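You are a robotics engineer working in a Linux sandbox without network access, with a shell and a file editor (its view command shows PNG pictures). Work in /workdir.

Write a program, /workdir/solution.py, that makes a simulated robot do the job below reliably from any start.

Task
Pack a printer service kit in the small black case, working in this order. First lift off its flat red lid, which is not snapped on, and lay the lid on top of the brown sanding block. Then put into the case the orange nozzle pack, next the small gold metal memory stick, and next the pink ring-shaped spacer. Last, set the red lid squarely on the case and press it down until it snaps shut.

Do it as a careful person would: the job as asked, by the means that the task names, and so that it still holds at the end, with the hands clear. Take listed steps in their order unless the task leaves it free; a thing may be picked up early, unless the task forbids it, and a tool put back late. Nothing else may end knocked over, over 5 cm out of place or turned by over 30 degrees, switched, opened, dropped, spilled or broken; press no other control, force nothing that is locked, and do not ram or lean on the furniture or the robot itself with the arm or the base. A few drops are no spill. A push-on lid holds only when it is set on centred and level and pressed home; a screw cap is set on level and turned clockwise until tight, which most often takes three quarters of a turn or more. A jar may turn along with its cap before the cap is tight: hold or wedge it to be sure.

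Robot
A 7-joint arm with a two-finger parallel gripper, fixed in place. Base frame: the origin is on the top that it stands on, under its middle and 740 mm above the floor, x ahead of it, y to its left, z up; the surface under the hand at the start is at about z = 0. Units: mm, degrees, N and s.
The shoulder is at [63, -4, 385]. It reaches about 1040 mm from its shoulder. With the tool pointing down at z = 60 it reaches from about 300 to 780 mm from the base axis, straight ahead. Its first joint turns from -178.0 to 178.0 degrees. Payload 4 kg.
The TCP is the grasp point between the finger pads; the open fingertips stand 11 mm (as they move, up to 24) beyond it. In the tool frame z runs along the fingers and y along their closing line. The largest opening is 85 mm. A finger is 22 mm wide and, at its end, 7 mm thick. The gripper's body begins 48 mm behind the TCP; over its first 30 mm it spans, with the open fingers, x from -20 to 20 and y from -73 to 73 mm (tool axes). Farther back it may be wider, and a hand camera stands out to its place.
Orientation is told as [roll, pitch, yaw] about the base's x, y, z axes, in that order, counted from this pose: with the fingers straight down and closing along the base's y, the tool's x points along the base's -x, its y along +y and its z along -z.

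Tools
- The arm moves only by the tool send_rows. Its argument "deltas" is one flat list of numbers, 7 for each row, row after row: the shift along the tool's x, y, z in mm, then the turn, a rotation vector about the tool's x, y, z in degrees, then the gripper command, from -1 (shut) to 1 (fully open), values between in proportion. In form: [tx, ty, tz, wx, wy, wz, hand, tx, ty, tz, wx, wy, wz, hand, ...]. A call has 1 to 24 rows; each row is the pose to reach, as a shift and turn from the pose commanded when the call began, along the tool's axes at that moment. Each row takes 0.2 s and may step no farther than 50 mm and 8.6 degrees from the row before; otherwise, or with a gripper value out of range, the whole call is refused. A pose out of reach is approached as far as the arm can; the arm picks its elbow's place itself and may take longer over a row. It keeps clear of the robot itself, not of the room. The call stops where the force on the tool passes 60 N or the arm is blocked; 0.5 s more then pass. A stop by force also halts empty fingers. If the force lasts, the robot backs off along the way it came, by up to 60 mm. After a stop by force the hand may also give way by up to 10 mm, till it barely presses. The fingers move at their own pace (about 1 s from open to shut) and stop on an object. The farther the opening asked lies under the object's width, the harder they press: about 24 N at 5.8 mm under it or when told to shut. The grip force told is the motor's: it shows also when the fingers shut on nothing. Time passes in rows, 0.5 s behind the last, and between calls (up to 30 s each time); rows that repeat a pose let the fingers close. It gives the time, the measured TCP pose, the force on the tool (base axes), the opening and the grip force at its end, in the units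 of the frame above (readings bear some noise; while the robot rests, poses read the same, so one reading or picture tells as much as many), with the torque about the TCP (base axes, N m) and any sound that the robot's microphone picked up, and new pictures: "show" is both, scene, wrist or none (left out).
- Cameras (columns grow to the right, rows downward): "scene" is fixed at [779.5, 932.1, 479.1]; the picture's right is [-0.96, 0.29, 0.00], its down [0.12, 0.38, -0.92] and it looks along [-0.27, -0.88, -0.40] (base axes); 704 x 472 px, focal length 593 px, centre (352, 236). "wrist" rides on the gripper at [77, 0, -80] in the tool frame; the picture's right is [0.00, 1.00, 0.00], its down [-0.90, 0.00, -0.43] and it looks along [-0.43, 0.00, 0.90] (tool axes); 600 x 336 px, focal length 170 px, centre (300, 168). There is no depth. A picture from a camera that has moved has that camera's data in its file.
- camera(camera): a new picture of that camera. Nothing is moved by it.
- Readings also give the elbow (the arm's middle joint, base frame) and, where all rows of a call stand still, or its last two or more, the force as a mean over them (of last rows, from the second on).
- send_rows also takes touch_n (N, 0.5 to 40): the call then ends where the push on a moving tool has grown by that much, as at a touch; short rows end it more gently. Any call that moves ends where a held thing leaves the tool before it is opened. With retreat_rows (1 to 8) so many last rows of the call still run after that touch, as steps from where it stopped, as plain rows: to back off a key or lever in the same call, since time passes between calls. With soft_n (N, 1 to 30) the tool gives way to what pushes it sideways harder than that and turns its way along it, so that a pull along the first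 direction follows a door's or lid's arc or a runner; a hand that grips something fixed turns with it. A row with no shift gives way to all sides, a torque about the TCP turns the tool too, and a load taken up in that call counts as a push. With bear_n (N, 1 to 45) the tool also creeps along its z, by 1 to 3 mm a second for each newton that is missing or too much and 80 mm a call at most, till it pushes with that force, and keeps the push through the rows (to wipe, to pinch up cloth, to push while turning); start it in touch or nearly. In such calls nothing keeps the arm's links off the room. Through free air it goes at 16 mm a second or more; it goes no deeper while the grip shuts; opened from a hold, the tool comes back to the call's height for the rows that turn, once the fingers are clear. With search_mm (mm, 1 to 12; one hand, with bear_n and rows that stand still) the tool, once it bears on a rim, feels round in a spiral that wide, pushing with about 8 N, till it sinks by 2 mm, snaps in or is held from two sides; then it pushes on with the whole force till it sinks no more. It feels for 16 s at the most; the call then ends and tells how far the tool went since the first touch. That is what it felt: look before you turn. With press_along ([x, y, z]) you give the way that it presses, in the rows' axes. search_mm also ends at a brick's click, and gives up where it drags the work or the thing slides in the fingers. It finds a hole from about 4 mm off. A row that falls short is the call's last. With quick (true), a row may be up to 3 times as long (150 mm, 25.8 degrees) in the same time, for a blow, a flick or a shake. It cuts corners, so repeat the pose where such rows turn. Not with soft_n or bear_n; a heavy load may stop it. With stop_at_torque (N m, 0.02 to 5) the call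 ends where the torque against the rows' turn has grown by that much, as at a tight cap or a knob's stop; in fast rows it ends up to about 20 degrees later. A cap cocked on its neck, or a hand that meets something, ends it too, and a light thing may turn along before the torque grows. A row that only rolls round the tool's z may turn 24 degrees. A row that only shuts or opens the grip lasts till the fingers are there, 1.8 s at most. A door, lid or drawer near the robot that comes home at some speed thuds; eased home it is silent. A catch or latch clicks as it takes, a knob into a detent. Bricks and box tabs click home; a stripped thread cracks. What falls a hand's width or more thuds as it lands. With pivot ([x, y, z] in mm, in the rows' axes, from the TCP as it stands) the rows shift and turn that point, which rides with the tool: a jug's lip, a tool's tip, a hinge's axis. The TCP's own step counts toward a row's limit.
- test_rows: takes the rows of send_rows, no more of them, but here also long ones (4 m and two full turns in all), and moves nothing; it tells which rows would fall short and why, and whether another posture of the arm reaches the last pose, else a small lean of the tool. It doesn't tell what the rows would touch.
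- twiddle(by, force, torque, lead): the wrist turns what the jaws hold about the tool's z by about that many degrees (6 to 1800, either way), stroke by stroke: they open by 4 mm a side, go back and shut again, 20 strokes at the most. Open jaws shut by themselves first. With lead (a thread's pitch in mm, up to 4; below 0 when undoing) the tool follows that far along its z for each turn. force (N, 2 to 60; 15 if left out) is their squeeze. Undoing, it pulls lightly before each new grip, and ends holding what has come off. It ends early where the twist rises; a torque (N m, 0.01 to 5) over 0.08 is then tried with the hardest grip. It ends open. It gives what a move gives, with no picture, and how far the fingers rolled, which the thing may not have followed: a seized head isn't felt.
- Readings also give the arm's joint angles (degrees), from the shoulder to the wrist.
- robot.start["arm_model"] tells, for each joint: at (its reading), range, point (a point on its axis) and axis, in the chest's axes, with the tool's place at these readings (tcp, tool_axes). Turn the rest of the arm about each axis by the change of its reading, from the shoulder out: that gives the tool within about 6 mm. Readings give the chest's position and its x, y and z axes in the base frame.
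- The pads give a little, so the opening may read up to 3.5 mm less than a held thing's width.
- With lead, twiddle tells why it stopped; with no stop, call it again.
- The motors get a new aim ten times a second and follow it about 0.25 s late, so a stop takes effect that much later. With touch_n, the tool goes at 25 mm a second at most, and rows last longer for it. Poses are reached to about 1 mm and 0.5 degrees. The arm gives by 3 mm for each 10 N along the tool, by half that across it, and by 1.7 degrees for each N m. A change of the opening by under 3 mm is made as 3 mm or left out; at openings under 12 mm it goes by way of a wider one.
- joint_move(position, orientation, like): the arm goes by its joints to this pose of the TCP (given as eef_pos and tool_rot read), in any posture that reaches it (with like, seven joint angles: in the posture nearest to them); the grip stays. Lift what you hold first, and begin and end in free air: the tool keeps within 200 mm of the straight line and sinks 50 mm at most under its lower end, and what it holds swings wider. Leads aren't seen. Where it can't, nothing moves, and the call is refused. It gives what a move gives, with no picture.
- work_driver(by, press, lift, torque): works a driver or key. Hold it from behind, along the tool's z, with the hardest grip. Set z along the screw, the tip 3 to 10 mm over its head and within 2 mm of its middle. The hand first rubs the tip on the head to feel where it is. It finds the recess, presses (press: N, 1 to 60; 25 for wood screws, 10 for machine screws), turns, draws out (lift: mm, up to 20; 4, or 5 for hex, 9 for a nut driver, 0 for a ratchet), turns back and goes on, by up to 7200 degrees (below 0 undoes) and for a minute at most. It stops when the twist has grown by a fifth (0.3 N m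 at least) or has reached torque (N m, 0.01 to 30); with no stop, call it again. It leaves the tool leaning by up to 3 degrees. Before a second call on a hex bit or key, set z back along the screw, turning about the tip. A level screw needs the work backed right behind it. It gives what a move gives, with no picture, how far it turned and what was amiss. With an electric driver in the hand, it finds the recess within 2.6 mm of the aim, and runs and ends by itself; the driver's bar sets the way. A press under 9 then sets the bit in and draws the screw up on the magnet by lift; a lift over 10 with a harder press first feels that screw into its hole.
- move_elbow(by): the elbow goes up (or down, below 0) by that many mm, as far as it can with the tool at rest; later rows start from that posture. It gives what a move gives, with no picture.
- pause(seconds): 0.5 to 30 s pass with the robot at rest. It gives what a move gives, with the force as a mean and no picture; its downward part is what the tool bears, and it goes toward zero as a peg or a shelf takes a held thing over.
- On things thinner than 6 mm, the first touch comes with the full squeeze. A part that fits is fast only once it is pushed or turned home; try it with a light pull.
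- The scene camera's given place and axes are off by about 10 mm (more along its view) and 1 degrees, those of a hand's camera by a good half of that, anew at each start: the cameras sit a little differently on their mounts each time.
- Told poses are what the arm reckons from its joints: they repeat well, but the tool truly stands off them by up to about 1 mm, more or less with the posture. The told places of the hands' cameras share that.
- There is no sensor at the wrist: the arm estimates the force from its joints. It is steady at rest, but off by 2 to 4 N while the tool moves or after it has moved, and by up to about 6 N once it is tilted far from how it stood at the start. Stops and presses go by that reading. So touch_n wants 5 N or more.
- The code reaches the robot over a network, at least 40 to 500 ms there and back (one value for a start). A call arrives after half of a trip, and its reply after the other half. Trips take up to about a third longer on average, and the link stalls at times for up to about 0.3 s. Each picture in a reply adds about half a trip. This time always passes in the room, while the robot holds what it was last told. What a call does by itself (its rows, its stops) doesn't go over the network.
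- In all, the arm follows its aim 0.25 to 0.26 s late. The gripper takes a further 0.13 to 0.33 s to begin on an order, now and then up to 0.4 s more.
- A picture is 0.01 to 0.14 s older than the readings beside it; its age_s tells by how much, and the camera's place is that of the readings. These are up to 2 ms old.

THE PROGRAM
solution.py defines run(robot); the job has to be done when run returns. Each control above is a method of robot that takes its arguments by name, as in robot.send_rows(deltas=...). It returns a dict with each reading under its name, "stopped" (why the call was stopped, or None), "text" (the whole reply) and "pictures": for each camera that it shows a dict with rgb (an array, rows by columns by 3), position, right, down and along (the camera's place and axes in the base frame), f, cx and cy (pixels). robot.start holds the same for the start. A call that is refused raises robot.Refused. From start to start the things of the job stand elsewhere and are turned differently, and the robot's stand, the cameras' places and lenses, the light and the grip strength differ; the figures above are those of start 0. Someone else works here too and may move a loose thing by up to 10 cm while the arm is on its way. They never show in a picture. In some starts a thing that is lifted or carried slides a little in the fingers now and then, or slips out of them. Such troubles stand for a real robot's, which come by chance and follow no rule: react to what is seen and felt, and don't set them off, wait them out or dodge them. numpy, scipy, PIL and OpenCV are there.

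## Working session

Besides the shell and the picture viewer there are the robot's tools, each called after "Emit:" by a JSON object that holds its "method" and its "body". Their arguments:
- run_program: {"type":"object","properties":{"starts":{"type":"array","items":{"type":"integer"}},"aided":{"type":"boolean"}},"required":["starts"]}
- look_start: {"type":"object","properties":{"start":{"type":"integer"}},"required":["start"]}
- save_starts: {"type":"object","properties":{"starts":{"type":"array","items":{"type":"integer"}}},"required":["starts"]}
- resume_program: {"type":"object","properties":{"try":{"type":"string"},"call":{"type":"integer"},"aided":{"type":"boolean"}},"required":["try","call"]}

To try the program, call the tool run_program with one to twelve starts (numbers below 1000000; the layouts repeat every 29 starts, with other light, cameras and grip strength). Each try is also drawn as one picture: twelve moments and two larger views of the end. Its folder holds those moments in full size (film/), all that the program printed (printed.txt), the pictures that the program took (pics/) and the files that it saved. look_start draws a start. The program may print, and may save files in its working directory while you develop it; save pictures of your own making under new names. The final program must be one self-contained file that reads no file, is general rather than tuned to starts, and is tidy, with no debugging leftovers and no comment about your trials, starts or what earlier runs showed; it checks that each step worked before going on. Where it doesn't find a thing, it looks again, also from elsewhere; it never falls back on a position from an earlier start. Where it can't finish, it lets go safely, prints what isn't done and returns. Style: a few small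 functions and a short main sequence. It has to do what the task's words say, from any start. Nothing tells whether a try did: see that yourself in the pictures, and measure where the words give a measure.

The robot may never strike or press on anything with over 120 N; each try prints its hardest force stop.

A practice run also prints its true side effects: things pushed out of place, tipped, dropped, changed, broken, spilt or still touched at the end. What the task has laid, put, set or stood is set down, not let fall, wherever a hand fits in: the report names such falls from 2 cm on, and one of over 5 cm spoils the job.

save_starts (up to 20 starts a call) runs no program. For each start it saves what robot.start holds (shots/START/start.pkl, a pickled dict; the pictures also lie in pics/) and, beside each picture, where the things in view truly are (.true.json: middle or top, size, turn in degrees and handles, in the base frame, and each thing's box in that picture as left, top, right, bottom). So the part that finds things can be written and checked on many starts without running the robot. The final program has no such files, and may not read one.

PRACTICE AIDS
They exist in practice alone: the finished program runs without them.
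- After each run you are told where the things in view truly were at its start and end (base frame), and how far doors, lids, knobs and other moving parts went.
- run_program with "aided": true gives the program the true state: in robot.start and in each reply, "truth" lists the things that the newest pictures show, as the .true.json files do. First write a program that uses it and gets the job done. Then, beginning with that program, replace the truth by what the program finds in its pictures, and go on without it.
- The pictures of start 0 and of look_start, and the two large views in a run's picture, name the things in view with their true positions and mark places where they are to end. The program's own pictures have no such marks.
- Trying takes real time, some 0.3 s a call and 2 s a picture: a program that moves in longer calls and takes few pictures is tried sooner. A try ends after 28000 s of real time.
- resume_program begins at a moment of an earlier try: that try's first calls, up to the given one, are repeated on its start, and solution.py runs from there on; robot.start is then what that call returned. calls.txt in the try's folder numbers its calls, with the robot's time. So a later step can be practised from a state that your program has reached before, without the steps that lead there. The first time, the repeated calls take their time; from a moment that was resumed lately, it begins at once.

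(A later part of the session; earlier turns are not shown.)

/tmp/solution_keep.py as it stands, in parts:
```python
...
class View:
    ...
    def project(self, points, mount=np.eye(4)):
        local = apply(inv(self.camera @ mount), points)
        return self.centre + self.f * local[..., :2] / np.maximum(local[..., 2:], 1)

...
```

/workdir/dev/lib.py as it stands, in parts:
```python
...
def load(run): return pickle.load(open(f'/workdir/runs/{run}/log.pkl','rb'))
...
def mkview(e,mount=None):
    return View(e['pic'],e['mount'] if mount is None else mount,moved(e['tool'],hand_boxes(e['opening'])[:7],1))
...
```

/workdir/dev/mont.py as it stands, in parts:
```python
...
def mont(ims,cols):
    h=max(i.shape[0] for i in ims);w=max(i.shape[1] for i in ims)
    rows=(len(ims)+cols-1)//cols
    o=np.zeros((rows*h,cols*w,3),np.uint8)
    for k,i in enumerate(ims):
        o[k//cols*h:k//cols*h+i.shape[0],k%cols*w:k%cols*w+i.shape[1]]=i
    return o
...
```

```bash
cd /workdir; cat src/c_bench.py src/d_plan.py
```

```text
# ---------------------------------------------------------------- keeping track of the things

class Bench:
    """Looks for the things and remembers where they were last seen."""

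    def __init__(self, arm):
        self.arm = arm
        self.start = arm.tool
        self.mount = np.eye(4)                  # how the hand camera stands off its told place
        self.poses = {}
        self.tried = []                         # grips that were used before
        self.taken = set()                      # things that the hand has been at

    def look(self):
        hand = moved(self.arm.tool, hand_boxes(self.arm.opening)[:7], 1)
        self.view = View(self.arm.robot.camera(camera="wrist")["pictures"]["wrist"], self.mount, hand)

    def middle(self):
        """A place on the open part of the bench: among the known things, or else where the hand began."""
        return np.mean(list(self.poses.values()) or [self.start], 0)[:2, 3]

    def obstacles(self, *left_out):
        return [part for name, pose in self.poses.items() if name not in left_out for part in solid(name, pose)]

    def screens(self, name):
        """The boxes that may hide the thing."""
        load = self.arm.load
        if load and load[0] != name:
            return self.obstacles(name, load[0]) + moved(self.arm.tool, solid(*load), 3)
        return self.obstacles(name)

    def supports(self, name, place=None):
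        """The known things that this one could lie on, at that place or anywhere."""
        known = [other for other in list(SIZE)[:list(SIZE).index(name)] if other in self.poses]
        return [other for other in known if place is None
                or (np.abs(apply(inv(self.poses[other]), place[:3])) < np.array(SIZE[other]) / 2)[:2].all()]

    def under(self, name):
        return self.supports(name, self.poses[name][:, 3])

    def floors(self, name, place=None):
        """The heights that the thing could lie at."""
        if "case" not in self.poses and name == "lid":
            return {RIM + 1}
        supports = self.supports(name, place)
        heights = {round(highest(self.poses[other], SIZE[other])) for other in supports}
        if "case" in supports and name != "lid":
            heights.add(FLOOR)
        return heights | ({0} if place is None or not supports else set())

    def sightings(self, name, near, reach):
        """Fits for the patches of the thing's colours that the newest picture shows within reach of a pose."""
        for z in self.floors(name):
            for place in patches(self.view, name, z + SIZE[name][2]):
                if z in self.floors(name, place) and norm(place[:2] - near[:2, 3]) < reach:
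                    for roll in (0, 90) if name == "spacer" and name in self.taken else (0,):
                        pose = resting(name, shift(*place) @ turn(x=roll), z)
                        pose = scan(self.view, name, pose, shift(*place), 0.35 * SIZE[name][0], range(0, 360, 10))
                        yield settle(self.view, name, pose, self.screens(name))

    def openness(self, name, place):
        """1 where a thing of the job may well lie, down to 0 among the clutter that lines the bench."""
        around = np.array([(place[0] + x, place[1] + y, 0) for x, y in product(range(-120, 121, 20), repeat=2)])
        bare = sample(self.view.masks["table"], self.view.project(around))[self.view.sees(around, self.obstacles())]
        return 1 if self.supports(name, place) else min(1, 2 * bare.sum() / max(len(bare), 30))

    def best_fit(self, name, near):
        """The thing in the newest picture, at that pose or not far from it."""
        fit = settle(self.view, name, near, self.screens(name))
        if fit.score > CERTAIN:
            return fit
        return max([fit, *self.sightings(name, near, 170)], key=lambda other: other.score + 0.1 * (other is fit))

    def remember(self, name, pose):
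        """Note a new pose, and take along what lies on the thing."""
        if name in self.poses and name in ("case", "block"):
            pose = pose @ turn(z=0 if pose[:, 0] @ self.poses[name][:, 0] > 0 else 180)
            for other in [other for other in self.poses if name in self.under(other)]:
                self.poses[other] = pose @ inv(self.poses[name]) @ self.poses[other]
        self.poses[name] = pose

    def spot(self, name):
        """True if the newest picture shows the thing, at or near its last place."""
        fit = self.best_fit(name, self.poses[name])
        if fit.score > SURE:
            self.remember(name, fit.pose)
        return fit.score > SURE

    def viewpoint(self, place, distance, roll=0):
        """A tool pose that points at the place from the open part of the bench, and past the load."""
        tilt = turn(*tilt_to(place - (*self.middle(), 700)))
        poses = [shift(*place) @ tilt @ pointing_down(bearing(place) + roll * share, lean)
                 @ shift(y=100 * bool(self.arm.load), z=-distance) for lean in (0, 15, -15, 30) for share in (1, 0)]
        return next((pose for pose in poses if strain(self.arm.above(pose)) < np.inf), None)

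    def confirm(self, name, pose, roll):
        """Go and see from nearer and nearer whether the thing is there."""
        for distance, needed in ((230, LIKELY), (120, SURE)):
            viewpoint = self.viewpoint(pose[:3, 3], distance, roll)
            if viewpoint is None:
                return False
            self.arm.travel(viewpoint)
            self.look()
            fit = self.best_fit(name, pose)
            if fit.score < needed:
                return False
            pose = fit.pose
        self.remember(name, pose)
        return True

    def find(self, name):
        """Search the bench from more and more sides, following the best leads; True if the thing was found."""
        leads, doubted = [Fit(self.poses[name], CERTAIN)] if name in self.poses else [], []

        def promise(lead):
            return lead.score - 0.2 * sum(norm((place - lead.pose)[:2, 3]) < 60 for place in doubted)

        for number, (swing, reach, roll) in enumerate(LOOKOUTS):
            if number:
                place = shift(reach, 0, 250) @ pointing_down(roll, 25 * (roll == 0))
                self.arm.travel(turn(z=bearing(self.middle()) + swing) @ place)
                self.look()
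            leads += [Fit(fit.pose, fit.score * self.openness(name, fit.pose[:, 3]))
                      for fit in self.sightings(name, self.view.camera, 480)]
            for _ in range(2):
                lead = max(leads, key=promise, default=None)
                if lead and promise(lead) > (SURE if number < 3 else LIKELY):
                    if self.confirm(name, lead.pose, roll):
                        return True
                    doubted.append(lead.pose)
        return False

    def locate(self, name):
        """Bring the thing's pose up to date, from the newest picture if that will do."""
        if not (name in self.poses and self.spot(name) or self.find(name)):
            raise GiveUp(f"the {name} can't be found")

    def check_load(self):
        """See whether the held thing has slid or turned between the fingers."""
        (name, held), tool = self.arm.load, self.arm.tool
        pads = tool @ shift(z=fingertip(self.arm.opening) - 6) @ turn(x=90)
        fit = refine(self.view, name, tool @ held, pads, HELD)
        if fit.score < CERTAIN and name in ("lid", "pack"):
            slid = refine(self.view, name, scan(self.view, name, tool @ held, pads, 18, range(-36, 37, 4)), pads, HELD)
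            fit = slid if slid.score > fit.score + 0.1 else fit
        if fit.score > SURE:
            self.arm.load = name, inv(tool) @ fit.pose

    def calibrate(self):
        """Work out how the hand camera really sits, from the lid as seen from several sides."""
        self.locate("lid")
        shots = []
        for roll, lean, distance in ((0, 25, 190), (100, 0, 130), (-100, 0, 130), (0, -10, 150), (0, 0, 70)):
            place = self.poses["lid"][:3, 3]
            tool = shift(*place) @ pointing_down(bearing(place) + roll, lean) @ shift(z=-distance)
            if strain(tool) < np.inf:
                self.arm.travel(tool)
                self.look()
                lid = self.best_fit("lid", self.poses["lid"]).pose
                lid = lid @ turn(z=0 if lid[:, 0] @ self.poses["lid"][:, 0] > 0 else 180)
                lid = refine(self.view, "lid", lid, shift(*place), FREE).pose
                shots.append((self.view, self.view.match("lid", lid, 1.5)))
        lid, play = shift(*place[:2], RIM + 7) @ turn(z=bearing(lid[:, 0])), np.r_[8, 8, 8, 1, 1, 1, FLAT]

        def misfits(numbers):
            mount, change = nudge((numbers * play)[:6]), nudge((numbers * play)[6:])
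            return np.concatenate([view.misfit(matches, lid @ change, mount) for view, matches in shots] + [numbers])

        result = least_squares(misfits, np.zeros(12), loss="soft_l1", f_scale=0.4)
        if np.percentile(np.abs(result.fun), 90) > 1.5:
            raise Retry("the views of the lid don't agree")
        self.mount = self.mount @ nudge((result.x * play)[:6])
        self.poses["lid"] = lid @ nudge((result.x * play)[6:])
        self.poses["case"] = resting("case", self.poses["lid"], 0)


# ---------------------------------------------------------------- choosing grips and places

@dataclass
class Grip:
    thing: np.ndarray       # the thing's pose, its axes named to suit the grip
    tool: np.ndarray
    width: float            # between the fingers when they hold it
    opening: float          # to come down with
    cost: float


def grips_at(thing, tip, heading, lean, width, cost):
    """A wide and a narrow grip that end with the fingertips' middle at tip, in the thing's frame."""
    tool = thing @ shift(*tip) @ pointing_down(heading, lean) @ shift(z=-fingertip(width))
    return [Grip(thing, tool, width, min(OPEN, width + 20), cost), Grip(thing, tool, width, min(OPEN, width + 8), cost + 1)]


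def plain_grips(name, pose, headings, leans, offsets=(0,)):
    """Grips from above: across the thing at headings 0 and 180, else along it."""
    length, width, height = SIZE[name]
    for heading, lean, offset in product(headings, leans, offsets):
        lengthwise, slope = heading % 180 == 90, np.sin(np.radians(lean))
        if not (lengthwise and offset):
            tip = apply(turn(z=heading), np.array([offset + 8 * slope, 0, max(1, height - 13) - height / 2 + 11 * abs(slope)]))
            yield from grips_at(pose, tip, heading, lean, length if lengthwise else width,
                                2 * lengthwise + abs(offset) / 15 + abs(lean) / 25)


def tail_grips(pack):
    """Grips on the pack's tail that leave the fingertips just over the rim when its nose is on the case's floor."""
    length, width, height = SIZE["pack"]
    pitch = np.radians(PACK_PITCH)
    for yaw, lean, heading in product((0, 180), (50, 42, 34, 26, 18, 10, 0), (0, 180)):
        slope = np.radians(lean)
        up = 2.5 + 22 * np.sin(slope)           # the fingertips' front corner, from the pack's underside
        back = (RIM + 1.5 - FLOOR - up * np.cos(pitch)) / np.sin(pitch)
        tip = length / 2 - back - 11 * np.cos(slope), 0, up - 11 * np.sin(slope) - height / 2
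        yield from grips_at(pack @ turn(z=yaw), tip, heading, -lean if heading else lean, width, abs(lean - 42) / 12)


def grips_for(name, pose):
    if name == "lid":
        return plain_grips(name, pose, (0, 180), (0, -8, 8, -16, 16, 28), (0, -20, 20))
    if name == "pack":
        return tail_grips(pose)
    if name == "stick":
        return plain_grips(name, pose, (0, 180), (0, -15, 15, -26, 26), (0, -10, 10))
    standing = abs(pose[2, 2]) > 0.7            # on its side, the spacer is taken by its flat ends
    yaws = range(0, 180, 20) if standing else [bearing(pose[:, 2]) + 90]
    return (grip for yaw in yaws
            for grip in plain_grips(name, shift(*pose[:3, 3]) @ turn(z=yaw), (0, 180), (0, -12, 12, 24, 36)))


def places_for(bench, name, support):
    """Poses in which the thing may be set down, each with a cost."""
    base, (length, _, height) = bench.poses[support], SIZE[name]
    if support == "block":
        spots = [(shift(x, y) @ turn(z=yaw), np.hypot(x, y) / 5 + yaw % 180 / 60)
                 for x, y, yaw in product((0, -12, 12), (0, -7, 7, -14, 14), (0, 90, 180, 270))]
        z = SIZE["block"][2]
    elif name == "lid":
        spots, z = [(turn(z=yaw), 0) for yaw in (0, 180)], RIM
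    elif name == "pack":                        # its nose so far forward that it has room to settle flat
        pitch = np.radians(PACK_PITCH)
        x = SIZE["case"][0] / 2 - WALL - 4 - (length * np.cos(pitch) + height * np.sin(pitch)) / 2
        spots, z = [(turn(z=yaw) @ shift(x) @ turn(y=PACK_PITCH), 0) for yaw in (0, 180)], FLOOR
    else:                                       # on the pack, the stick on one half and the spacer on the other
        spots = [(shift(x, y) @ turn(z=yaw), (20 - abs(x)) / 5 + abs(y) / 5) for x, y, yaw
                 in product((-20, -17, 17, 20), (0, -5, 5, -10, 10), range(0, 360, 180 if name == "stick" else 90))]
        z = FLOOR + SIZE["pack"][2]
    return [(resting(name, base @ spot, z), cost) for spot, cost in spots]


def crowding(boxes, others):
    room = gap(boxes, others) if others else np.inf
    return np.inf if room < -4 else max(0, 4 - room) ** 2 / 3 + 20 * (room < 1)


def taking_cost(bench, name, grip):
    hand = moved(grip.tool, hand_boxes(grip.opening))
    if min(lowest(*part) for part in hand[4:]) < 15:
        return np.inf
    repeats = sum(close(grip.tool, old.tool, 8, 15) and grip.opening == old.opening for old in bench.tried)
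    return (grip.cost + strain(grip.tool) + strain(shift(z=CLEAR) @ grip.tool) + 2 * repeats
            + crowding(moved(np.eye(4), hand, 1), bench.obstacles(name, *bench.under(name))))


def best_place(bench, name, places, held, width):
    """Cost, tool pose and resulting pose for the best way to set down a thing that is held so."""
    best = np.inf, None, None
    for place, cost in sorted(places, key=lambda option: option[1]):
        if cost >= best[0]:
            break
        z = lowest(place, SIZE[name])
        beside = bench.obstacles(name, *[other for other, pose in bench.poses.items()
                                         if highest(pose, SIZE[other]) < z + 2])
        options = [(place, cost)]
        if name in ("stick", "spacer"):         # these may also be set down on an edge, with the tool upright
            tilt = tilt_to((place @ inv(held))[:3, 2])
            tipped = shift(*place[:3, 3]) @ turn(*-tilt) @ shift(*-place[:3, 3]) @ place
            options.append((resting(name, tipped, z), cost + 0.2 + (norm(tilt) / 12) ** 2))
        for thing, total in options:
            tool = thing @ inv(held)
            total += strain(tool) + strain(shift(z=60) @ tool)
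            if total < best[0]:
                total += crowding(moved(tool, hand_boxes(width + 5.5)), beside) + crowding(solid(name, thing), beside)
            if total < best[0]:
                best = total, tool, resting(name, shift(*place[:3, 3]) @ turn(z=bearing(place[:, 0])), z)
    return best


def best_grip(bench, name, grips, places):
    """The grip that best allows both taking the thing and setting it down; None if there is none."""
    best, known = (np.inf, None), {}
    costs = [(taking_cost(bench, name, grip) - 0.7 * close(grip.tool, bench.arm.tool, 130, 12), grip) for grip in grips]
    for cost, grip in sorted(costs, key=lambda option: option[0]):
        if cost >= best[0]:
            break
        held = inv(grip.tool) @ grip.thing
        key = tuple(held.round(1).flat)
        if key not in known:
            known[key] = best_place(bench, name, places, held, grip.width)[0]
        if cost + known[key] < best[0]:
            best = cost + known[key], grip
    return best[1]
```

```bash
cd /workdir; cat src/e_job.py; cat dev/debug.py dev/inject.py dev/lib.py dev/ed.py
```

```text
# ---------------------------------------------------------------- taking and setting down

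def take(arm, bench, name, grips_for, places):
    """Take the thing with a grip that lets it be set down on one of the places; False if there is no such grip."""
    for attempt in range(5):
        grip = best_grip(bench, name, grips_for(name, bench.poses[name]), places)
        if grip is None:
            return False
        arm.grip(grip.opening)
        hover = arm.above(shift(z=50) @ grip.tool)
        if attempt and close(arm.tool, hover, 15, 12):
            break
        arm.travel(hover)
        bench.look()
        bench.locate(name)
    else:
        raise Retry(f"the {name} doesn't stay put")
    bench.tried.append(grip)
    bench.taken.add(name)
    arm.move(hover)
    if arm.feel(grip.tool) and arm.tool[2, 3] > grip.tool[2, 3] + 7:
        raise Retry(f"the fingers met something beside the {name}")
    held = inv(arm.tool) @ grip.thing
    arm.grip(0)
    if abs(arm.opening - grip.width + 1) > 4:
        raise Retry(f"the fingers missed the {name}")
    arm.load, arm.taken_at = (name, shift(y=-held[1, 3]) @ held), arm.tool
    del bench.poses[name]
    arm.rise(10)
    return True


def lower(arm, goal):
    """Bring the load straight down, and let go only once it is felt to rest there."""
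    arm.move(arm.above(goal))
    if not arm.feel(shift(z=-7) @ goal) or arm.tool[2, 3] > goal[2, 3] + 8:
        raise Retry(f"the {arm.load[0]} didn't come to rest where it should")
    arm.load = None
    arm.grip(arm.opening + 6)
    arm.move(arm.above(shift(z=55) @ arm.tool), step=10)


def put_back(arm):
    arm.travel(arm.taken_at)
    arm.feel(shift(z=-7) @ arm.taken_at)
    arm.load = None
    arm.grip(arm.opening + 8)
    arm.rise(30)


def set_down(arm, bench, support):
    """Look at the load and its support from the side and from above, then set it down."""
    name = arm.load[0]
    for aside in (100, 0, 0, 0):
        _, goal, pose = best_place(bench, name, places_for(bench, name, support), arm.load[1], arm.opening)
        if goal is None:
            put_back(arm)
            raise Retry(f"the {name} can't be set down as it is held")
        if not aside and close(arm.tool, arm.above(goal), 10, 8):
            lower(arm, goal)
            bench.poses[name] = pose
            return
        views = [goal @ shift(y=side * aside) for side in (-1, 1)]
        arm.travel(min(views, key=lambda tool: strain(arm.above(tool)) + norm(tool[:2, 3] - bench.middle()) / 200))
        bench.look()
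        bench.check_load()
        if aside:
            bench.locate(support)
        else:
            bench.spot(support)         # from here the load may hide it, unless it was moved
    raise Retry(f"the {support} doesn't stay put")


def turn_round(arm, bench, name):
    """Turn a thing that is far off or hemmed in, and draw it a little nearer, so that it can be taken properly."""
    pose = bench.poses[name]
    inward = -pose[:2, 3] / norm(pose[:2, 3])
    places = [shift(*inward * way) @ pose @ turn(z=yaw) for way in (0, 25, 50) for yaw in range(-75, 76, 15)]
    places = [(place, norm((place - pose)[:, 3]) / 40
               + 2 * min(taking_cost(bench, name, grip) for grip in grips_for(name, place))) for place in places]
    if not take(arm, bench, name, lambda *thing: plain_grips(*thing, (0, 90, 180, 270), range(0, 51, 10)), places):
        raise GiveUp(f"the {name} is out of reach")
    _, goal, pose = best_place(bench, name, places, arm.load[1], arm.opening)
    if goal is None:
        return put_back(arm)
    arm.travel(goal)
    lower(arm, goal)
    bench.poses[name] = pose


# ---------------------------------------------------------------- the steps of the job

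def survey(arm, bench):
    arm.travel(shift(*bench.middle(), 260) @ pointing_down(bearing(bench.middle()), 10))
    bench.look()
    if "case" not in bench.poses:
        bench.calibrate()
    for name in SIZE:
        if name not in bench.poses:
            bench.locate(name)


def in_place(bench, name, support):
    pose = bench.poses[name]
    if name != "lid":
        return support in bench.under(name) and highest(pose, SIZE[name]) < RIM
    leeway = (3, 3) if support == "case" else (10, 15)
    return any(close(pose, place, *leeway) for place, _ in places_for(bench, name, support))


def carry(arm, bench, name, support):
    if not arm.load:
        if name not in bench.poses:
            bench.locate(name)
        if name != "lid" and in_place(bench, name, support):
            return
        if not take(arm, bench, name, grips_for, places_for(bench, name, support)):
            turn_round(arm, bench, name)
            raise Retry(f"the {name} had to be turned first")
    set_down(arm, bench, support)
    bench.look()
    if name != "lid":
        bench.spot(support)
    bench.locate(name)
    if not (in_place(bench, name, support) or arm.snapped):
        raise Retry(f"the {name} isn't in its place")


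def close_case(arm, bench):
    """Set the lid on and press its middle with the shut fingers, harder and harder until it is heard to snap."""
    if not arm.snapped:
        carry(arm, bench, "lid", "case")
    lid = bench.poses["lid"]
    tools = [lid @ shift(z=6) @ pointing_down(heading, lean) @ shift(z=-fingertip(0))
             for lean in (0, -10, 10) for heading in (0, 90, 180, 270)]
    tool = min(tools, key=lambda tool: strain(tool) + 100 * (1 + tool[2, 2]) - close(tool, arm.tool, 130, 45))
    arm.grip(0)
    arm.travel(shift(z=20) @ tool)
    if not arm.feel(shift(z=-5) @ tool):
        raise Retry("the lid wasn't felt")
    for force in (20, 30, 40):
        arm.move(arm.tool, rows=6, bear_n=force)
        if arm.snapped:
            break
    arm.rise(80)
    arm.grip(OPEN)
    bench.look()
    bench.locate("lid")
    if not arm.snapped:
        raise Retry("the lid didn't snap shut")


def persist(arm, bench, step, *arguments):
    """Do a step, beginning it anew when it goes wrong."""
    for _ in range(9):
        try:
            arm.rise()
            return step(arm, bench, *arguments)
        except (Retry, arm.robot.Refused) as trouble:
            reason = trouble
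            if not arm.load:
                arm.grip(arm.opening + 8)
    raise GiveUp(reason)


def stand_clear(arm):
    """Put back what is held and lift the hand away, as far as that can be done."""
    try:
        if arm.load:
            put_back(arm)
        arm.rise(80)
    except (Retry, arm.robot.Refused) as trouble:
        print(f"The hand couldn't be cleared: {trouble}.")


STEPS = [("find the things", survey),
         ("lay the lid on the sanding block", carry, "lid", "block"),
         ("put the nozzle pack into the case", carry, "pack", "case"),
         ("put the memory stick into the case", carry, "stick", "case"),
         ("put the spacer into the case", carry, "spacer", "case"),
         ("snap the lid shut on the case", close_case)]


def run(robot):
    arm = Arm(robot)
    bench = Bench(arm)
    for number, (_, *step) in enumerate(STEPS):
        try:
            persist(arm, bench, *step)
        except GiveUp as reason:
            stand_clear(arm)
            print(f"Stopped: {reason}. Not done: {'; '.join(later[0] for later in STEPS[number:])}.")
            return


import pickle, traceback, time as _time
NAMES={'fuse case lid':'lid','fuse case':'case','sanding block':'block','nozzle pack':'pack','metal memory stick':'stick','pink printed spacer':'spacer'}
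LOG=[]; EV=[]; ST={'t':0,'truth':{}}
def say(*a, show=True):
    s=f"{ST['t']:.0f} "+' '.join(str(x) for x in a); EV.append(s)
    if show: print(s)
class Guard:
    def __init__(s, robot, budget):
        s.robot, s.budget, s.start, s.Refused = robot, budget, robot.start, robot.Refused
    def __getattr__(s, name):
        def call(**kw):
            s.budget -= 1
            if s.budget < 0: raise SystemError('call budget')
            try: r = getattr(s.robot, name)(**kw)
            except s.Refused as e: say('REFUSED', name, str(e)[:150], np.round(ST['arm'].joints), np.round(kw.get('like', 0))); raise
            ST['t'] = r.get('time', ST['t'])
            if name != 'camera': EV.append(f"{ST['t']:.0f} #{700-s.budget} {name} {r['eef_pos']} {np.round(r['joint angles']).astype(int).tolist()} w{r['grip_width']}/{r['grasp_force']} F{r['ft_force']} {r['stopped']} {r.get('heard')}")
            if r.get('heard') and 'snap' not in str(r['heard']): say('heard', r['heard'])
            if 'out of reach' in r['text']: say('reach', r['text'].split('out of reach')[1][:80], r['joint angles'])
            if name == 'camera':
                seen = {NAMES[t['name']]: t for t in r.get('truth', []) if t['name'] in NAMES}; ST['truth'].update(seen); arm = ST['arm']; b = ST['bench']
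                LOG.append(dict(tag=kw['camera'], t=ST['t'], pic=r['pictures'][kw['camera']], tool=arm.tool.copy(), opening=arm.opening, load=arm.load, seen=seen, truth=dict(ST['truth']), poses=dict(b.poses), mount=b.mount))
                EV.append(f"pic {len(LOG)-1} {kw['camera']}")
            return r
        return call
def wrapfn(owner, name, after):
    f = getattr(owner, name) if not isinstance(owner, dict) else owner[name]
    def g(*a, **k):
        r = f(*a, **k); after(r, *a, **k); return r
    if isinstance(owner, dict): owner[name] = g
    else: setattr(owner, name, g)
def err(name, pose):
    t = LOG[-1]['seen'].get(name)
    return (pose[:3, 3] - t['centre']).round(1).tolist() if t else pose[:3, 3].round().tolist()
wrapfn(Bench, '__init__', lambda r, b, arm: ST.update(bench=b, arm=arm))
wrapfn(Bench, 'best_fit', lambda f, b, n, near: say('fit', n, round(f.score, 2), err(n, f.pose), 'moved', round(norm((f.pose - near)[:3, 3])), show=False))
wrapfn(Bench, 'confirm', lambda ok, b, n, p, roll: say('confirm', n, p[:3, 3].round(), ok, 'pic', len(LOG) - 1, show=not ok))
wrapfn(Bench, 'spot', lambda ok, b, n: ok or say('not spotted', n, 'pic', len(LOG) - 1, show=False))
wrapfn(Bench, 'calibrate', lambda r, b: say('mount', b.mount[:3, 3].round(1), show=False))
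wrapfn(Bench, 'check_load', lambda r, b: say('load', b.arm.load[0], b.arm.load[1][:3, 3].round(1), err(b.arm.load[0], b.arm.tool @ b.arm.load[1]), show=False))
wrapfn(globals(), 'best_grip', lambda g, b, n, *a: say('grip', n, g and (g.width, g.opening, round(g.cost, 1), g.tool[:3, 3].round(), round(norm(tilt_to(g.tool[:3, 2])))), show=False))
_ri = Retry.__init__
def _init(s, *a): say('RETRY', *a); _ri(s, *a)
Retry.__init__ = _init
_run = run
def run(robot):
    t = _time.process_time()
    try: _run(Guard(robot, 700)); print('end', round(ST['t']), 'snapped', ST['arm'].snapped, 'cpu', round(_time.process_time() - t))
    except Exception: print(traceback.format_exc()[-700:])
    finally: pickle.dump(LOG, open('log.pkl', 'wb')); open('events.txt', 'w').write('\n'.join(EV))

import random
_rng = random.Random(); _plan = {'load': None, 'left': {}}
_swing = Arm.swing
def _drop_swing(arm, tool, joints, halvings=4):
    if arm.load and arm.taken_at is not _plan['load']:
        _plan['load'] = arm.taken_at; n = arm.load[0]; _plan['left'].setdefault(n, DROPS.get(n, 0))
        _plan['at'] = _rng.choice((0, 0, 1)) if _plan['left'][n] else -1
    if arm.load and halvings == 4:
        _plan['at'] -= 1
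        if _plan['at'] == -1:
            n = arm.load[0]; _plan['left'][n] -= 1
            j = arm.joints + _rng.random() * (joints - arm.joints); t = arm.above(tool_at(j)); _swing(arm, t, posture(t, j))
            say('DROP', n, (arm.tool @ arm.load[1])[:3, 3].round())
            arm.robot.send_rows(deltas=[0] * 6 + [min(1, 2 * (arm.opening + 8) / OPEN - 1)])
            arm.note(arm.robot.send_rows(deltas=[0] * 6 + [-1]))
    return _swing(arm, tool, joints, halvings)
Arm.swing = _drop_swing
DROPS = dict(lid=1, pack=1, stick=1, spacer=1)
import sys,time,pickle,json,glob,types,os
sys.path.insert(0,'/workdir/dev')
from mont import mont
exec(''.join(open(f'/workdir/src/{f}.py').read() for f in('a_head','b_see','c_bench','d_plan','e_job')))
cv2.setNumThreads(1)
NAMES={'fuse case lid':'lid','fuse case':'case','sanding block':'block','nozzle pack':'pack','metal memory stick':'stick','pink printed spacer':'spacer'}
def load(run): return pickle.load(open(f'/workdir/runs/{run}/log.pkl','rb'))
def tpose(t): return shift(*t['centre'])@turn(z=t.get('yaw',0))
def mkview(e,mount=None):
    return View(e['pic'],e['mount'] if mount is None else mount,moved(e['tool'],hand_boxes(e['opening'])[:7],1))
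def mkbench(e):
    arm=types.SimpleNamespace(tool=e['tool'],opening=e['opening'],load=e['load']); b=Bench(arm); b.poses=dict(e['poses']); b.mount=e['mount']; b.view=mkview(e); return b
def overlay(pic,v,name,pose,scr=(),S=300,text='',pad=10,marks=True):
    px=v.project(apply(pose,np.vstack(PARTS[name]))); c=(px.min(0)+px.max(0))/2; r=max(np.ptp(px,axis=0))/2+pad; k=S/2/r
    A=np.array([[k,0,S/2-c[0]*k],[0,k,S/2-c[1]*k]])
    im=cv2.warpAffine(pic['rgb'][...,::-1].copy(),A,(S,S),flags=cv2.INTER_CUBIC)
    if marks:
        p,n,d,w=v.match(name,pose,2,scr); q=v.project(apply(pose,p))
        for a,m,dd in zip(q,n,d):
            b=a+m*(dd-a@m)
            cv2.circle(im,tuple(((a-c)*k+S/2).astype(int)),1,(0,255,0),-1); cv2.circle(im,tuple(((b-c)*k+S/2).astype(int)),1,(255,0,255),-1)
    cv2.putText(im,text,(3,14),0,.42,(0,255,255),1)
    return im
def rep(p,*pairs):
    p='/workdir/'+p; s=open(p).read()
    for a,b in pairs:
        assert s.count(a)==1,(p,a,s.count(a))
        s=s.replace(a,b)
    open(p,'w').write(s)
def between(p,a,b,new):
    p='/workdir/'+p; s=open(p).read(); i=s.index(a); j=s.index(b,i) if b else len(s); open(p,'w').write(s[:i]+new+s[j:])
A,B,C,D,J,DBG='src/a_head.py','src/b_see.py','src/c_bench.py','src/d_plan.py','src/e_job.py','dev/debug.py'
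```

```bash
cd /workdir; cat runs/019_start22/events.txt | cut -c1-170; cat dev/mont.py
```

```text
8 #1 joint_move [532.4, -80.8, 260.4] [-9, 26, 2, 104, -2, 40, 2] w85.3/0.0 F[-0.3, -0.8, 1.2] None None
pic 0 wrist
11 #3 joint_move [474.9, -72.0, 250.3] [-12, 16, -1, 130, -4, 9, 6] w85.3/0.0 F[1.3, -1.0, -0.7] None None
pic 1 wrist
14 #5 joint_move [469.9, -227.9, 281.7] [-14, 30, 2, 94, 23, 60, -31] w85.3/0.1 F[0.1, 2.3, 0.2] None None
pic 2 wrist
14 fit lid 0.75 [5.4, 5.4, 0.0] moved 5
16 #7 joint_move [452.0, -267.3, 178.5] [-19, 39, 2, 102, 30, 44, -37] w85.3/0.0 F[2.7, 1.2, 2.9] None None
pic 3 wrist
16 fit lid 0.87 [2.0, 3.3, -6.2] moved 7
16 confirm lid [ 437. -303.   67.] True pic 3
19 #9 joint_move [423.1, -221.8, 191.3] [-32, 28, 0, 118, -1, 25, 1] w85.3/0.1 F[0.8, -1.5, 0.7] None None
22 #10 joint_move [366.5, -262.7, 233.2] [-46, 17, -3, 134, -28, 5, 35] w85.3/0.0 F[-0.5, -0.2, -2.0] None None
pic 4 wrist
22 fit lid 0.97 [4.8, 3.5, -6.2] moved 3
26 #12 joint_move [431.9, -310.3, 191.5] [-41, 38, -2, 96, 1, 47, 103] w85.3/0.2 F[-1.3, -0.6, 0.1] None None
pic 5 wrist
26 fit lid 0.94 [-5.3, 2.3, -6.2] moved 7
37 #14 joint_move [432.0, -309.7, 190.5] [-39, 38, 2, 96, -1, 46, -94] w85.3/0.1 F[0.0, -2.1, 0.8] None None
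pic 6 wrist
37 fit lid 0.86 [3.4, -3.4, -6.2] moved 7
43 #16 joint_move [453.5, -324.9, 208.4] [-40, 45, -1, 77, 1, 68, 3] w85.3/0.1 F[1.4, -0.5, 1.3] None None
pic 7 wrist
43 fit lid 0.91 [1.4, 5.6, -6.2] moved 2
46 #18 joint_move [431.8, -309.5, 131.1] [-40, 44, 0, 98, 0, 38, 4] w85.3/0.0 F[0.7, -1.9, 1.4] None None
pic 8 wrist
46 fit lid 0.82 [2.2, 4.2, -6.2] moved 1
46 mount [ 3.4  3.  -7.1]
48 #20 joint_move [388.1, -282.7, 250.3] [-44, 17, -1, 128, -15, 11, 21] w85.3/0.1 F[1.4, -0.7, -2.3] None None
pic 9 wrist
52 #22 joint_move [239.3, -273.6, 227.2] [-44, 30, 2, 109, 13, 61, -21] w85.3/0.1 F[0.2, 0.7, 1.0] None None
pic 10 wrist
52 fit block 0.63 [-0.4, -0.7, 0.0] moved 35
54 #24 joint_move [208.1, -236.3, 125.9] [-47, 40, 0, 120, 16, 41, -21] w85.3/0.1 F[0.4, -0.4, 1.8] None None
pic 11 wrist
54 fit block 0.74 [1.7, -0.5, 0.0] moved 2
54 confirm block [ 154. -255.   15.] True pic 11
58 #26 joint_move [370.5, -305.4, 250.4] [-49, 17, -3, 128, -13, 10, 19] w85.3/0.0 F[0.9, 0.9, -2.3] None None
pic 12 wrist
61 #28 joint_move [558.5, -166.1, 214.3] [-32, 35, -1, 105, -44, 34, 57] w85.3/0.0 F[-0.4, -2.7, 0.5] None None
pic 13 wrist
61 fit pack 0.88 [1.5, 3.1, -3.7] moved 7
63 #30 joint_move [607.5, -140.1, 112.3] [-27, 49, -1, 102, -60, 25, 71] w85.3/0.1 F[1.2, -4.0, 0.1] None None
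pic 14 wrist
63 fit pack 0.74 [0.7, 2.8, -3.7] moved 1
63 confirm pack [ 650. -117.    9.] True pic 14
67 #32 joint_move [416.5, -238.6, 249.6] [-35, 16, 1, 129, -17, 11, 22] w85.3/0.1 F[2.4, 0.2, 0.8] None None
pic 15 wrist
72 #34 joint_move [495.2, -158.0, 249.9] [-22, 30, -2, 97, 1, 53, 81] w85.3/0.1 F[-2.2, 1.8, 1.0] None None
pic 16 wrist
82 #36 joint_move [387.6, -345.8, 250.1] [-47, 32, 0, 94, 0, 54, -75] w85.3/0.0 F[0.8, -4.2, 0.0] None None
pic 17 wrist
85 #38 joint_move [619.0, -145.3, 212.8] [-24, 38, 0, 96, -34, 34, -38] w85.3/0.0 F[-0.2, -3.4, -1.2] None None
pic 18 wrist
85 fit stick 0.28 [483.2, -313.0, 0.0] moved 5
85 confirm stick [ 704. -105.    3.] False pic 18
89 #40 joint_move [587.0, -375.8, 177.2] [-35, 47, -1, 84, 3, 30, -78] w85.3/0.2 F[-1.0, -0.2, -0.2] None None
91 #41 joint_move [532.8, -595.8, 189.0] [-44, 55, 2, 72, 36, 25, -116] w85.3/0.1 F[3.1, 1.8, -1.5] None None
pic 19 wrist
91 fit stick 0.44 [470.6, -1016.2, 0.0] moved 149
98 #43 joint_move [670.9, -623.4, 154.5] [-47, 68, -1, 58, -18, 7, -17] w85.3/0.0 F[2.7, -0.2, 0.6] None None
100 #44 joint_move [681.1, -677.0, 147.2] [-47, 74, 1, 51, -20, -1, 3] w85.3/0.0 F[0.7, -2.8, -0.7] None None
103 #45 joint_move [672.5, -703.2, 139.0] [-47, 77, 1, 47, -55, -5, 49] w85.3/0.1 F[0.5, -2.4, 0.1] None None
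106 #46 joint_move [646.3, -721.2, 108.0] [-48, 80, 0, 44, -86, -10, 91] w85.3/0.0 F[0.9, 1.0, 1.3] None None
pic 20 wrist
106 fit stick 0.39 [494.2, -1041.7, 0.0] moved 35
106 confirm stick [ 573. -725.    3.] False pic 20
110 #48 joint_move [702.4, -515.7, 214.4] [-41, 56, -1, 72, -45, 6, 50] w85.3/0.1 F[1.5, -2.7, 0.3] None None
113 #49 joint_move [555.0, -317.5, 249.8] [-34, 32, 0, 100, -5, 23, 8] w85.3/0.0 F[0.9, -1.9, 1.0] None None
pic 21 wrist
116 #51 joint_move [252.8, -206.0, 248.4] [-38, 23, 0, 115, 10, 61, -16] w85.3/0.0 F[0.8, -1.1, 0.0] None None
pic 22 wrist
116 fit stick 0.28 [-171.0, -508.6, 0.0] moved 166
116 confirm stick [ 174. -189.   33.] False pic 22
120 #53 joint_move [406.2, -107.1, 249.9] [-22, 10, -3, 139, -8, 6, 12] w85.3/0.1 F[-0.3, -2.2, -1.5] None None
pic 23 wrist
123 #55 joint_move [298.4, -295.6, 250.0] [-55, 12, -1, 137, -29, 8, 38] w85.3/0.1 F[1.6, 1.4, 1.0] None None
pic 24 wrist
128 #57 joint_move [417.6, -373.7, 250.1] [-47, 36, -1, 85, 0, 59, 85] w85.3/0.1 F[-1.7, -1.3, -1.4] None None
pic 25 wrist
138 #59 joint_move [533.4, -171.3, 250.1] [-19, 35, 2, 88, -1, 57, -77] w85.3/0.1 F[1.3, -2.8, -1.6] None None
pic 26 wrist
141 #61 send_rows [533.2, -171.1, 330.7] [-18, 30, 3, 81, -1, 69, -76] w85.3/0.0 F[-1.5, -1.0, -2.3] None None
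import sys,pickle,numpy as np,cv2
def mont(ims,cols):
    h=max(i.shape[0] for i in ims);w=max(i.shape[1] for i in ims)
    rows=(len(ims)+cols-1)//cols
    o=np.zeros((rows*h,cols*w,3),np.uint8)
    for k,i in enumerate(ims):
        o[k//cols*h:k//cols*h+i.shape[0],k%cols*w:k%cols*w+i.shape[1]]=i
    return o
if __name__=='__main__':
    cam=sys.argv[1]; ims=[]
    for s in sys.argv[3:]:
        d=pickle.load(open(f'shots/{s}/start.pkl','rb'))
        i=d['pictures'][cam]['rgb'][...,::-1].copy(); cv2.putText(i,s,(5,20),0,.7,(0,255,255),2); ims.append(i)
    cv2.imwrite(sys.argv[2],mont(ims,2 if cam=='scene' else 3))
```

```bash
cd /workdir/dev; cat > /tmp/v.py <<'E'
import sys; sys.path.insert(0,'/workdir/dev')
from lib import *
L=load(sys.argv[1]); name=sys.argv[2]; ims=[]
for k in map(int,sys.argv[3:]):
    e=L[k]; im=e['pic']['rgb'][...,::-1].copy(); v=mkview(e)
    t=e['truth'].get(name)
    if t:
        p=v.project(np.array([t['centre']],float))[0]; cv2.circle(im,tuple(p.astype(int)),18,(0,255,0),1)
    cv2.putText(im,str(k),(5,20),0,.7,(0,255,255),2); ims.append(im)
cv2.imwrite('/tmp/o.png',mont(ims,3))
E
cp /tmp/v.py v.py; python3 v.py 019_start22 stick 9 15 16 21 23 26; python3 - <<'E'
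import json,glob
for s in range(29):
    T={}
    for f in glob.glob(f'/workdir/shots/{s}/**/*.true.json',recursive=True):
        d=json.load(open(f)); d=d['things'] if isinstance(d,dict) and 'things' in d else d
        for t in d: T[t['name']]=t
    import numpy as np
    out=[]
    for n in ['fuse case','sanding block','nozzle pack','metal memory stick','pink printed spacer']:
        t=T.get(n)
        if t:
            c=t.get('centre') or t.get('middle'); out.append(f"{np.hypot(c[0],c[1]):4.0f}@{np.degrees(np.arctan2(c[1],c[0])):4.0f}")
        else: out.append('   -     ')
    print(s,' | '.join(out))
E
```

```text
0  527@   4 |  441@  23 |  841@  16 |  359@   8 |  768@  33
1  428@  32 |  387@  10 |  827@  31 |  580@  44 |  486@  15
2  440@  28 |  531@   8 |  501@  38 |  508@  62 |  685@  35
3  455@ -13 |  300@ -47 |  520@ -32 |  598@   0 |  439@   9
4  430@ -14 |  539@ -21 |  728@  -8 |  291@  19 |  597@  -5
5  454@  33 |  478@  17 |  880@  23 |  520@  36 |  706@  47
6  578@  39 |  484@  17 |  776@  28 |  644@  54 |  796@  42
7  572@  21 |  381@  18 |  895@  19 |  442@  63 |  739@  35
8  581@ -65 |  280@ -77 |  740@ -58 |  706@ -44 |  464@ -41
9  608@  19 |  435@  13 |  804@  26 |  451@  35 |  636@  27
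10  481@  28 |  524@   8 |  651@  39 |  545@  51 |  517@  38
11  436@  21 |  533@   2 |  740@  29 |  452@  41 |  641@  28
12  515@  29 |  297@  -6 |  849@  28 |  366@  67 |  459@  41
13  460@  30 |  442@  12 |  846@  30 |  344@  43 |  662@  30
14  421@  26 |  565@  14 |  690@  35 |  336@  67 |  582@  43
15  531@  32 |  540@  12 |  580@  40 |  390@  28 |  455@  59
16  569@  38 |  409@  23 |  652@  28 |  468@  60 |  721@  46
17  445@  32 |  424@  12 |  527@  11 |  355@  67 |  451@  70
18  552@  25 |  407@  20 |  786@  35 |  603@  37 |  339@  46
19  427@  28 |  591@  29 |  937@  21 |  591@  50 |  585@  42
20  512@  25 |  488@  15 |  568@  39 |  516@  61 |  451@  43
21  577@  39 |  499@  21 |  893@  33 |  457@  43 |  492@  51
22  532@ -36 |  276@ -53 |  665@ -10 |  307@  43 |  578@ -27
23  538@  33 |  400@  17 |  891@  23 |  547@  42 |  437@  57
24  528@  41 |  469@  35 |  640@  29 |  377@  67 |  758@  38
25  468@ -75 |  253@ -89 |  602@ -63 |  460@ -48 |  708@ -50
26  593@  21 |  444@  10 |  840@  31 |  507@  68 |  425@  31
27  532@  23 |  374@  22 |  665@  35 |  639@  48 |  544@  56
28  461@  28 |  531@   7 |  870@  27 |  479@  64 |  470@  54
```

View /tmp/o.png

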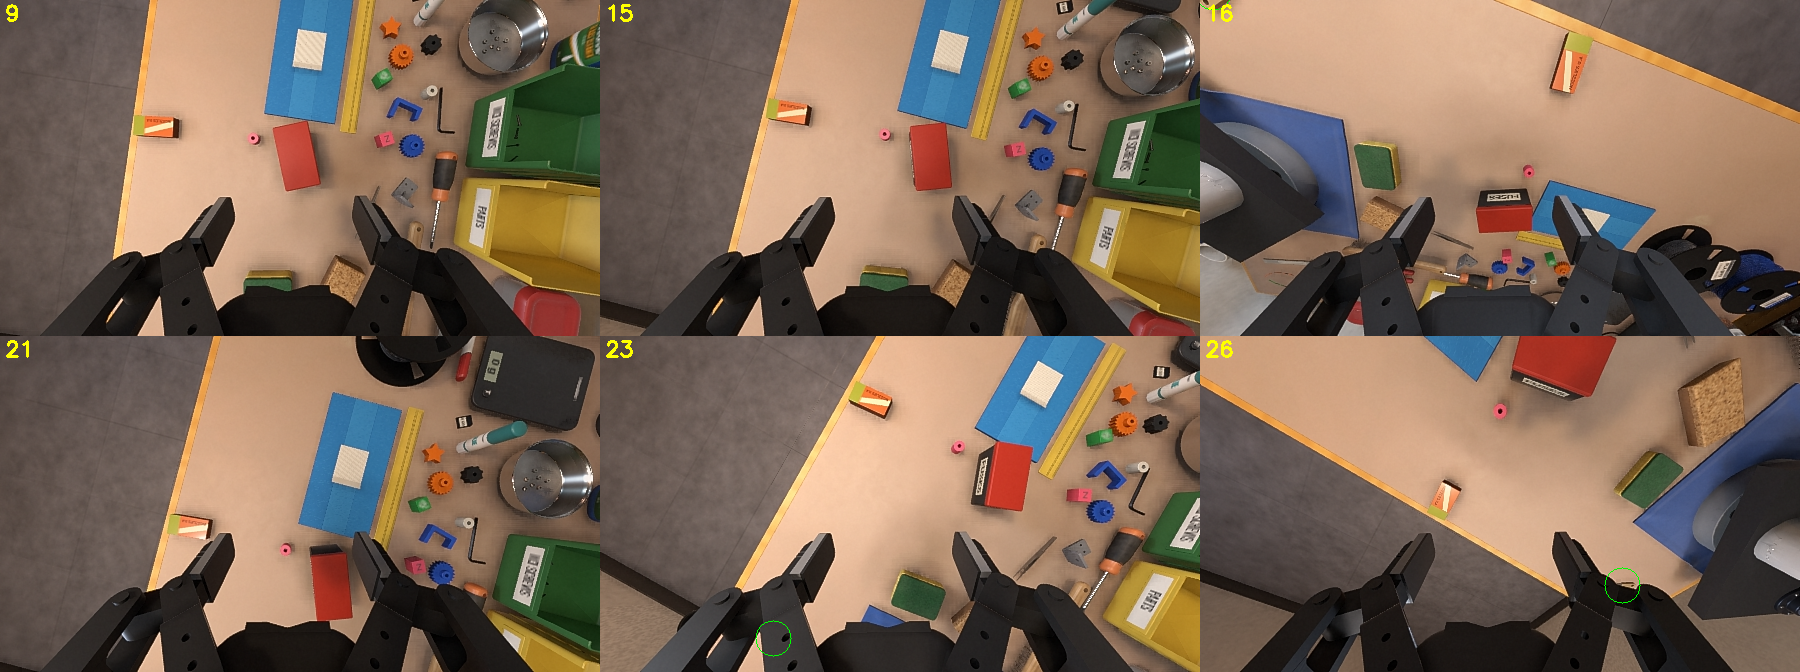

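```bash
cd /workdir; grep -n -A200 "DROP spacer" runs/019_start17/events.txt | cut -c1-150 | head -90; python3 - <<'E'
import pickle,numpy as np
for s in (0,1,3,4,8,22,25,29,30,33,37):
    p=pickle.load(open(f'/workdir/shots/{s}/start.pkl','rb')); c=p['pictures']['scene']
    print(s,np.round(c['position']),round(np.degrees(np.arctan2(c['position'][1],c['position'][0]))),np.round(c['along'],2),p['eef_pos'])
E
```

```text
233:341 DROP spacer [338. 194.  95.]
234-342 #156 send_rows [341.3, 191.1, 118.4] [24, 37, 1, 124, -29, 25, -43] w29.2/0.0 F[0.1, -0.2, -0.9] None None
235-344 #157 send_rows [341.3, 191.1, 118.4] [24, 37, 1, 124, -29, 25, -43] w0.0/26.4 F[0.0, -0.3, -0.9] None None
236-344 RETRY the spacer slipped out
237-346 #158 send_rows [341.3, 191.1, 118.3] [24, 37, 1, 124, -29, 25, -43] w8.2/0.0 F[0.1, -0.3, -0.9] None None
238-349 #159 joint_move [438.0, 197.5, 250.1] [30, 16, 1, 129, 10, 10, -13] w8.2/0.1 F[0.8, 0.7, -1.7] None None
239-pic 42 wrist
240-356 #161 joint_move [418.7, 308.2, 250.2] [39, 31, -2, 95, 1, 54, 75] w8.2/0.1 F[0.8, -1.1, -0.7] None None
241-pic 43 wrist
242-365 #163 joint_move [508.3, 110.7, 250.1] [15, 30, 2, 97, -1, 53, -80] w8.2/0.0 F[1.4, 0.1, -1.6] None None
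243-pic 44 wrist
244-368 #165 joint_move [356.3, 178.7, 239.1] [29, 21, 0, 115, -3, 48, -79] w8.2/0.1 F[1.3, -1.1, -0.5] None None
245-pic 45 wrist
246-368 fit spacer 0.67 [-0.1, -0.0, 0.0] moved 1
247-371 #167 joint_move [347.7, 177.8, 129.1] [29, 35, 0, 122, -5, 27, -77] w8.2/0.0 F[-0.1, -0.3, 0.1] None None
248-pic 46 wrist
249-371 fit spacer 0.88 [-0.3, -0.2, 0.0] moved 0
250-371 confirm spacer [337. 178.  10.] True pic 46
251-371 grip spacer (22, 42, 0.5, array([336., 174.,  33.]), 12)
252-374 #169 send_rows [347.9, 177.7, 129.2] [30, 35, 0, 122, -5, 27, -77] w42.1/0.0 F[0.0, -0.2, 0.0] None None
253-378 #170 joint_move [336.3, 173.9, 109.8] [25, 36, 0, 140, 50, -8, -16] w42.1/0.2 F[1.4, 0.0, -0.6] None None
254-pic 47 wrist
255-378 fit spacer 0.74 [-1.2, -0.2, 0.0] moved 1
256-378 grip spacer (22, 42, 0.5, array([335., 174.,  33.]), 12)
257-381 #172 send_rows [336.1, 173.6, 109.7] [25, 36, 0, 140, 50, -8, -16] w42.1/0.1 F[1.7, -0.3, -0.7] None None
258-383 #173 send_rows [334.9, 173.6, 108.3] [26, 36, 0, 140, 50, -9, -16] w42.1/0.1 F[1.6, -0.2, -0.2] None None
259-387 #174 send_rows [335.0, 174.3, 32.8] [36, 52, 13, 139, 39, -26, -6] w42.1/0.1 F[1.2, 0.3, 0.7] None None
260-389 #175 send_rows [335.3, 174.4, 33.1] [36, 52, 13, 139, 39, -26, -6] w21.8/35.1 F[1.2, 0.2, 0.9] None None
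261-392 #176 send_rows [335.4, 174.1, 128.7] [18, 32, -10, 139, 49, -1, -16] w21.8/35.1 F[0.4, 1.6, -0.6] None None
262-399 #177 joint_move [356.2, 165.3, 123.5] [25, 33, -2, 137, -68, 1, 94] w21.8/34.9 F[-0.2, 0.1, -0.4] None None
263-402 #178 joint_move [370.0, 170.3, 122.8] [27, 34, 0, 134, -37, 3, 56] w21.8/34.3 F[-0.1, 0.0, -1.2] None None
264-406 #179 joint_move [392.3, 176.2, 120.7] [28, 35, 0, 129, 7, 7, -3] w21.8/35.5 F[-0.8, -0.3, -0.9] None None
265-409 #180 joint_move [424.1, 199.3, 118.4] [32, 38, 1, 119, 11, 16, -37] w21.8/35.0 F[-0.3, -0.8, -0.6] None None
266-413 #181 joint_move [437.9, 288.0, 119.7] [38, 44, 2, 100, -2, 35, -82] w21.8/34.9 F[1.1, -1.3, 0.3] None None
267-pic 48 wrist
268-413 load spacer [-1.6  0.1 23.2] [0.7, -1.0, -0.5]
269-413 fit case 0.58 [0.4, -1.2, 0.0] moved 6
270-423 #183 joint_move [357.2, 227.9, 120.4] [36, 37, -2, 120, 3, 22, 87] w21.8/35.1 F[0.5, -0.3, -0.7] None None
271-pic 49 wrist
272-423 load spacer [ 0.5  0.1 21.1] [-1.0, 1.3, 2.3]
273-423 fit case 0.98 [0.5, -1.2, 0.0] moved 0
274-434 #185 joint_move [358.5, 226.9, 118.2] [38, 37, 2, 120, -3, 22, -86] w21.4/35.0 F[0.4, -0.7, -0.8] None None
275-pic 50 wrist
276-434 load spacer [-0.   0.1 20.9] [1.5, -2.1, 2.3]
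277-434 fit case 0.85 [0.3, -0.3, 0.0] moved 1
278-444 #187 joint_move [358.6, 227.9, 118.2] [36, 38, -2, 120, 3, 22, 88] w21.4/34.8 F[1.4, -0.3, -0.4] None None
279-pic 51 wrist
280-444 load spacer [ 0.4 -0.3 20.8] [-0.8, 1.0, 2.4]
281-444 fit case 0.98 [0.2, -1.4, 0.0] moved 1
282-444 RETRY the case doesn't stay put
283-455 #189 joint_move [435.8, 289.0, 117.5] [38, 44, 0, 101, 0, 35, -88] w21.4/34.7 F[-0.2, -0.6, -0.4] None None
284-pic 52 wrist
285-455 load spacer [-0.8  0.  21.9] [0.2, -1.4, 0.6]
286-455 fit case 0.54 [0.1, -1.3, 0.0] moved 0
287-466 #191 joint_move [358.2, 227.2, 118.9] [36, 37, -2, 120, 3, 22, 88] w21.4/34.4 F[0.6, 0.1, -0.1] None None
288-pic 53 wrist
289-466 load spacer [ 0.1 -0.2 21.3] [-1.0, 1.2, 1.6]
290-466 fit case 0.98 [0.4, -1.3, 0.0] moved 0
291-477 #193 joint_move [358.4, 226.4, 118.0] [38, 37, 1, 121, -2, 22, -86] w21.1/34.7 F[0.2, -0.4, -0.9] None None
292-pic 54 wrist
293-477 load spacer [-0.2  0.  21. ] [1.3, -1.4, 2.0]
294-477 fit case 0.79 [-0.1, -0.1, 0.0] moved 1
295-488 #195 joint_move [357.5, 228.3, 117.7] [36, 38, -2, 120, 2, 22, 88] w21.1/35.1 F[1.4, -0.9, -0.9] None None
296-pic 55 wrist
297-488 load spacer [ 0.   0.  20.8] [-1.5, 1.4, 1.9]
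298-488 fit case 0.98 [0.5, -1.1, 0.0] moved 1
299-488 RETRY the case doesn't stay put
300-498 #197 joint_move [437.2, 288.6, 117.5] [37, 44, 0, 101, 0, 35, -88] w21.1/35.0 F[0.5, -0.5, -0.7] None None
301-pic 56 wrist
302-498 load spacer [-1.1 -0.  21.2] [0.5, -1.5, 1.3]
303-498 fit case 0.63 [0.0, -0.9, 0.0] moved 1
304-509 #199 joint_move [357.5, 228.0, 118.8] [36, 37, -2, 120, 2, 22, 89] w21.1/35.1 F[0.8, 0.6, -0.6] None None
305-pic 57 wrist
306-509 load spacer [ 0.2 -0.1 20.7] [-0.7, 1.1, 2.1]
307-509 fit case 0.98 [0.6, -1.1, 0.0] moved 1
308-520 #201 joint_move [359.0, 226.5, 117.4] [38, 38, 2, 120, -3, 22, -85] w21.1/35.4 F[0.4, -0.9, -0.8] None None
309-pic 58 wrist
310-520 load spacer [-0.3  0.1 20.5] [1.7, -2.3, 2.9]
311-520 fit case 0.89 [0.2, -0.6, 0.0] moved 1
312-530 #203 joint_move [358.7, 227.0, 117.2] [36, 38, -2, 120, 3, 22, 88] w21.1/34.7 F[0.5, 0.0, -0.6] None None
313-pic 59 wrist
314-530 load spacer [ 0.5  0.1 20.4] [-1.5, 1.4, 2.8]
315-530 fit case 0.99 [0.6, -1.1, 0.0] moved 1
316-530 RETRY the case doesn't stay put
317-541 #205 joint_move [436.8, 289.2, 117.1] [38, 45, 1, 100, -2, 35, -87] w21.1/34.8 F[1.3, -0.7, 0.4] None None
318-pic 60 wrist
319-541 load spacer [-0.7 -0.  20.8] [1.4, -1.3, 2.3]
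320-541 fit case 0.61 [-0.1, -1.1, 0.0] moved 1
321-552 #207 joint_move [358.2, 227.2, 118.2] [36, 38, -2, 120, 3, 22, 88] w21.1/34.5 F[0.9, -0.9, 0.2] None None
322-pic 61 wrist
0 [780. 932. 479.] 50 [-0.27 -0.88 -0.4 ] [423.6, 339.7, 314.0]
1 [-322.  470.  501.] 124 [ 0.87 -0.32 -0.38] [452.8, 82.7, 352.7]
3 [ 810. -712.  404.] -41 [-0.58  0.75 -0.32] [437.7, 87.5, 381.2]
4 [1018.  501.  356.] 26 [-0.66 -0.72 -0.23] [449.7, 99.7, 381.5]
8 [1009. -589.  514.] -30 [-0.86  0.22 -0.47] [66.3, -455.3, 357.8]
22 [173. 710. 492.] 76 [ 0.12 -0.9  -0.43] [532.4, -80.7, 329.1]
25 [  399. -1096.   432.] -70 [-0.17  0.92 -0.36] [320.8, -438.8, 307.8]
29 [1214. -135.  477.] -6 [-0.82  0.39 -0.42] [456.8, 54.5, 368.5]
30 [1252.  491.  351.] 21 [-0.92 -0.27 -0.27] [412.7, 354.0, 334.4]
33 [ 14. 567. 474.] 89 [ 0.47 -0.78 -0.41] [443.2, 109.2, 314.1]
37 [1037. -359.  523.] -19 [-0.89 -0.04 -0.46] [472.1, -350.8, 335.9]
```

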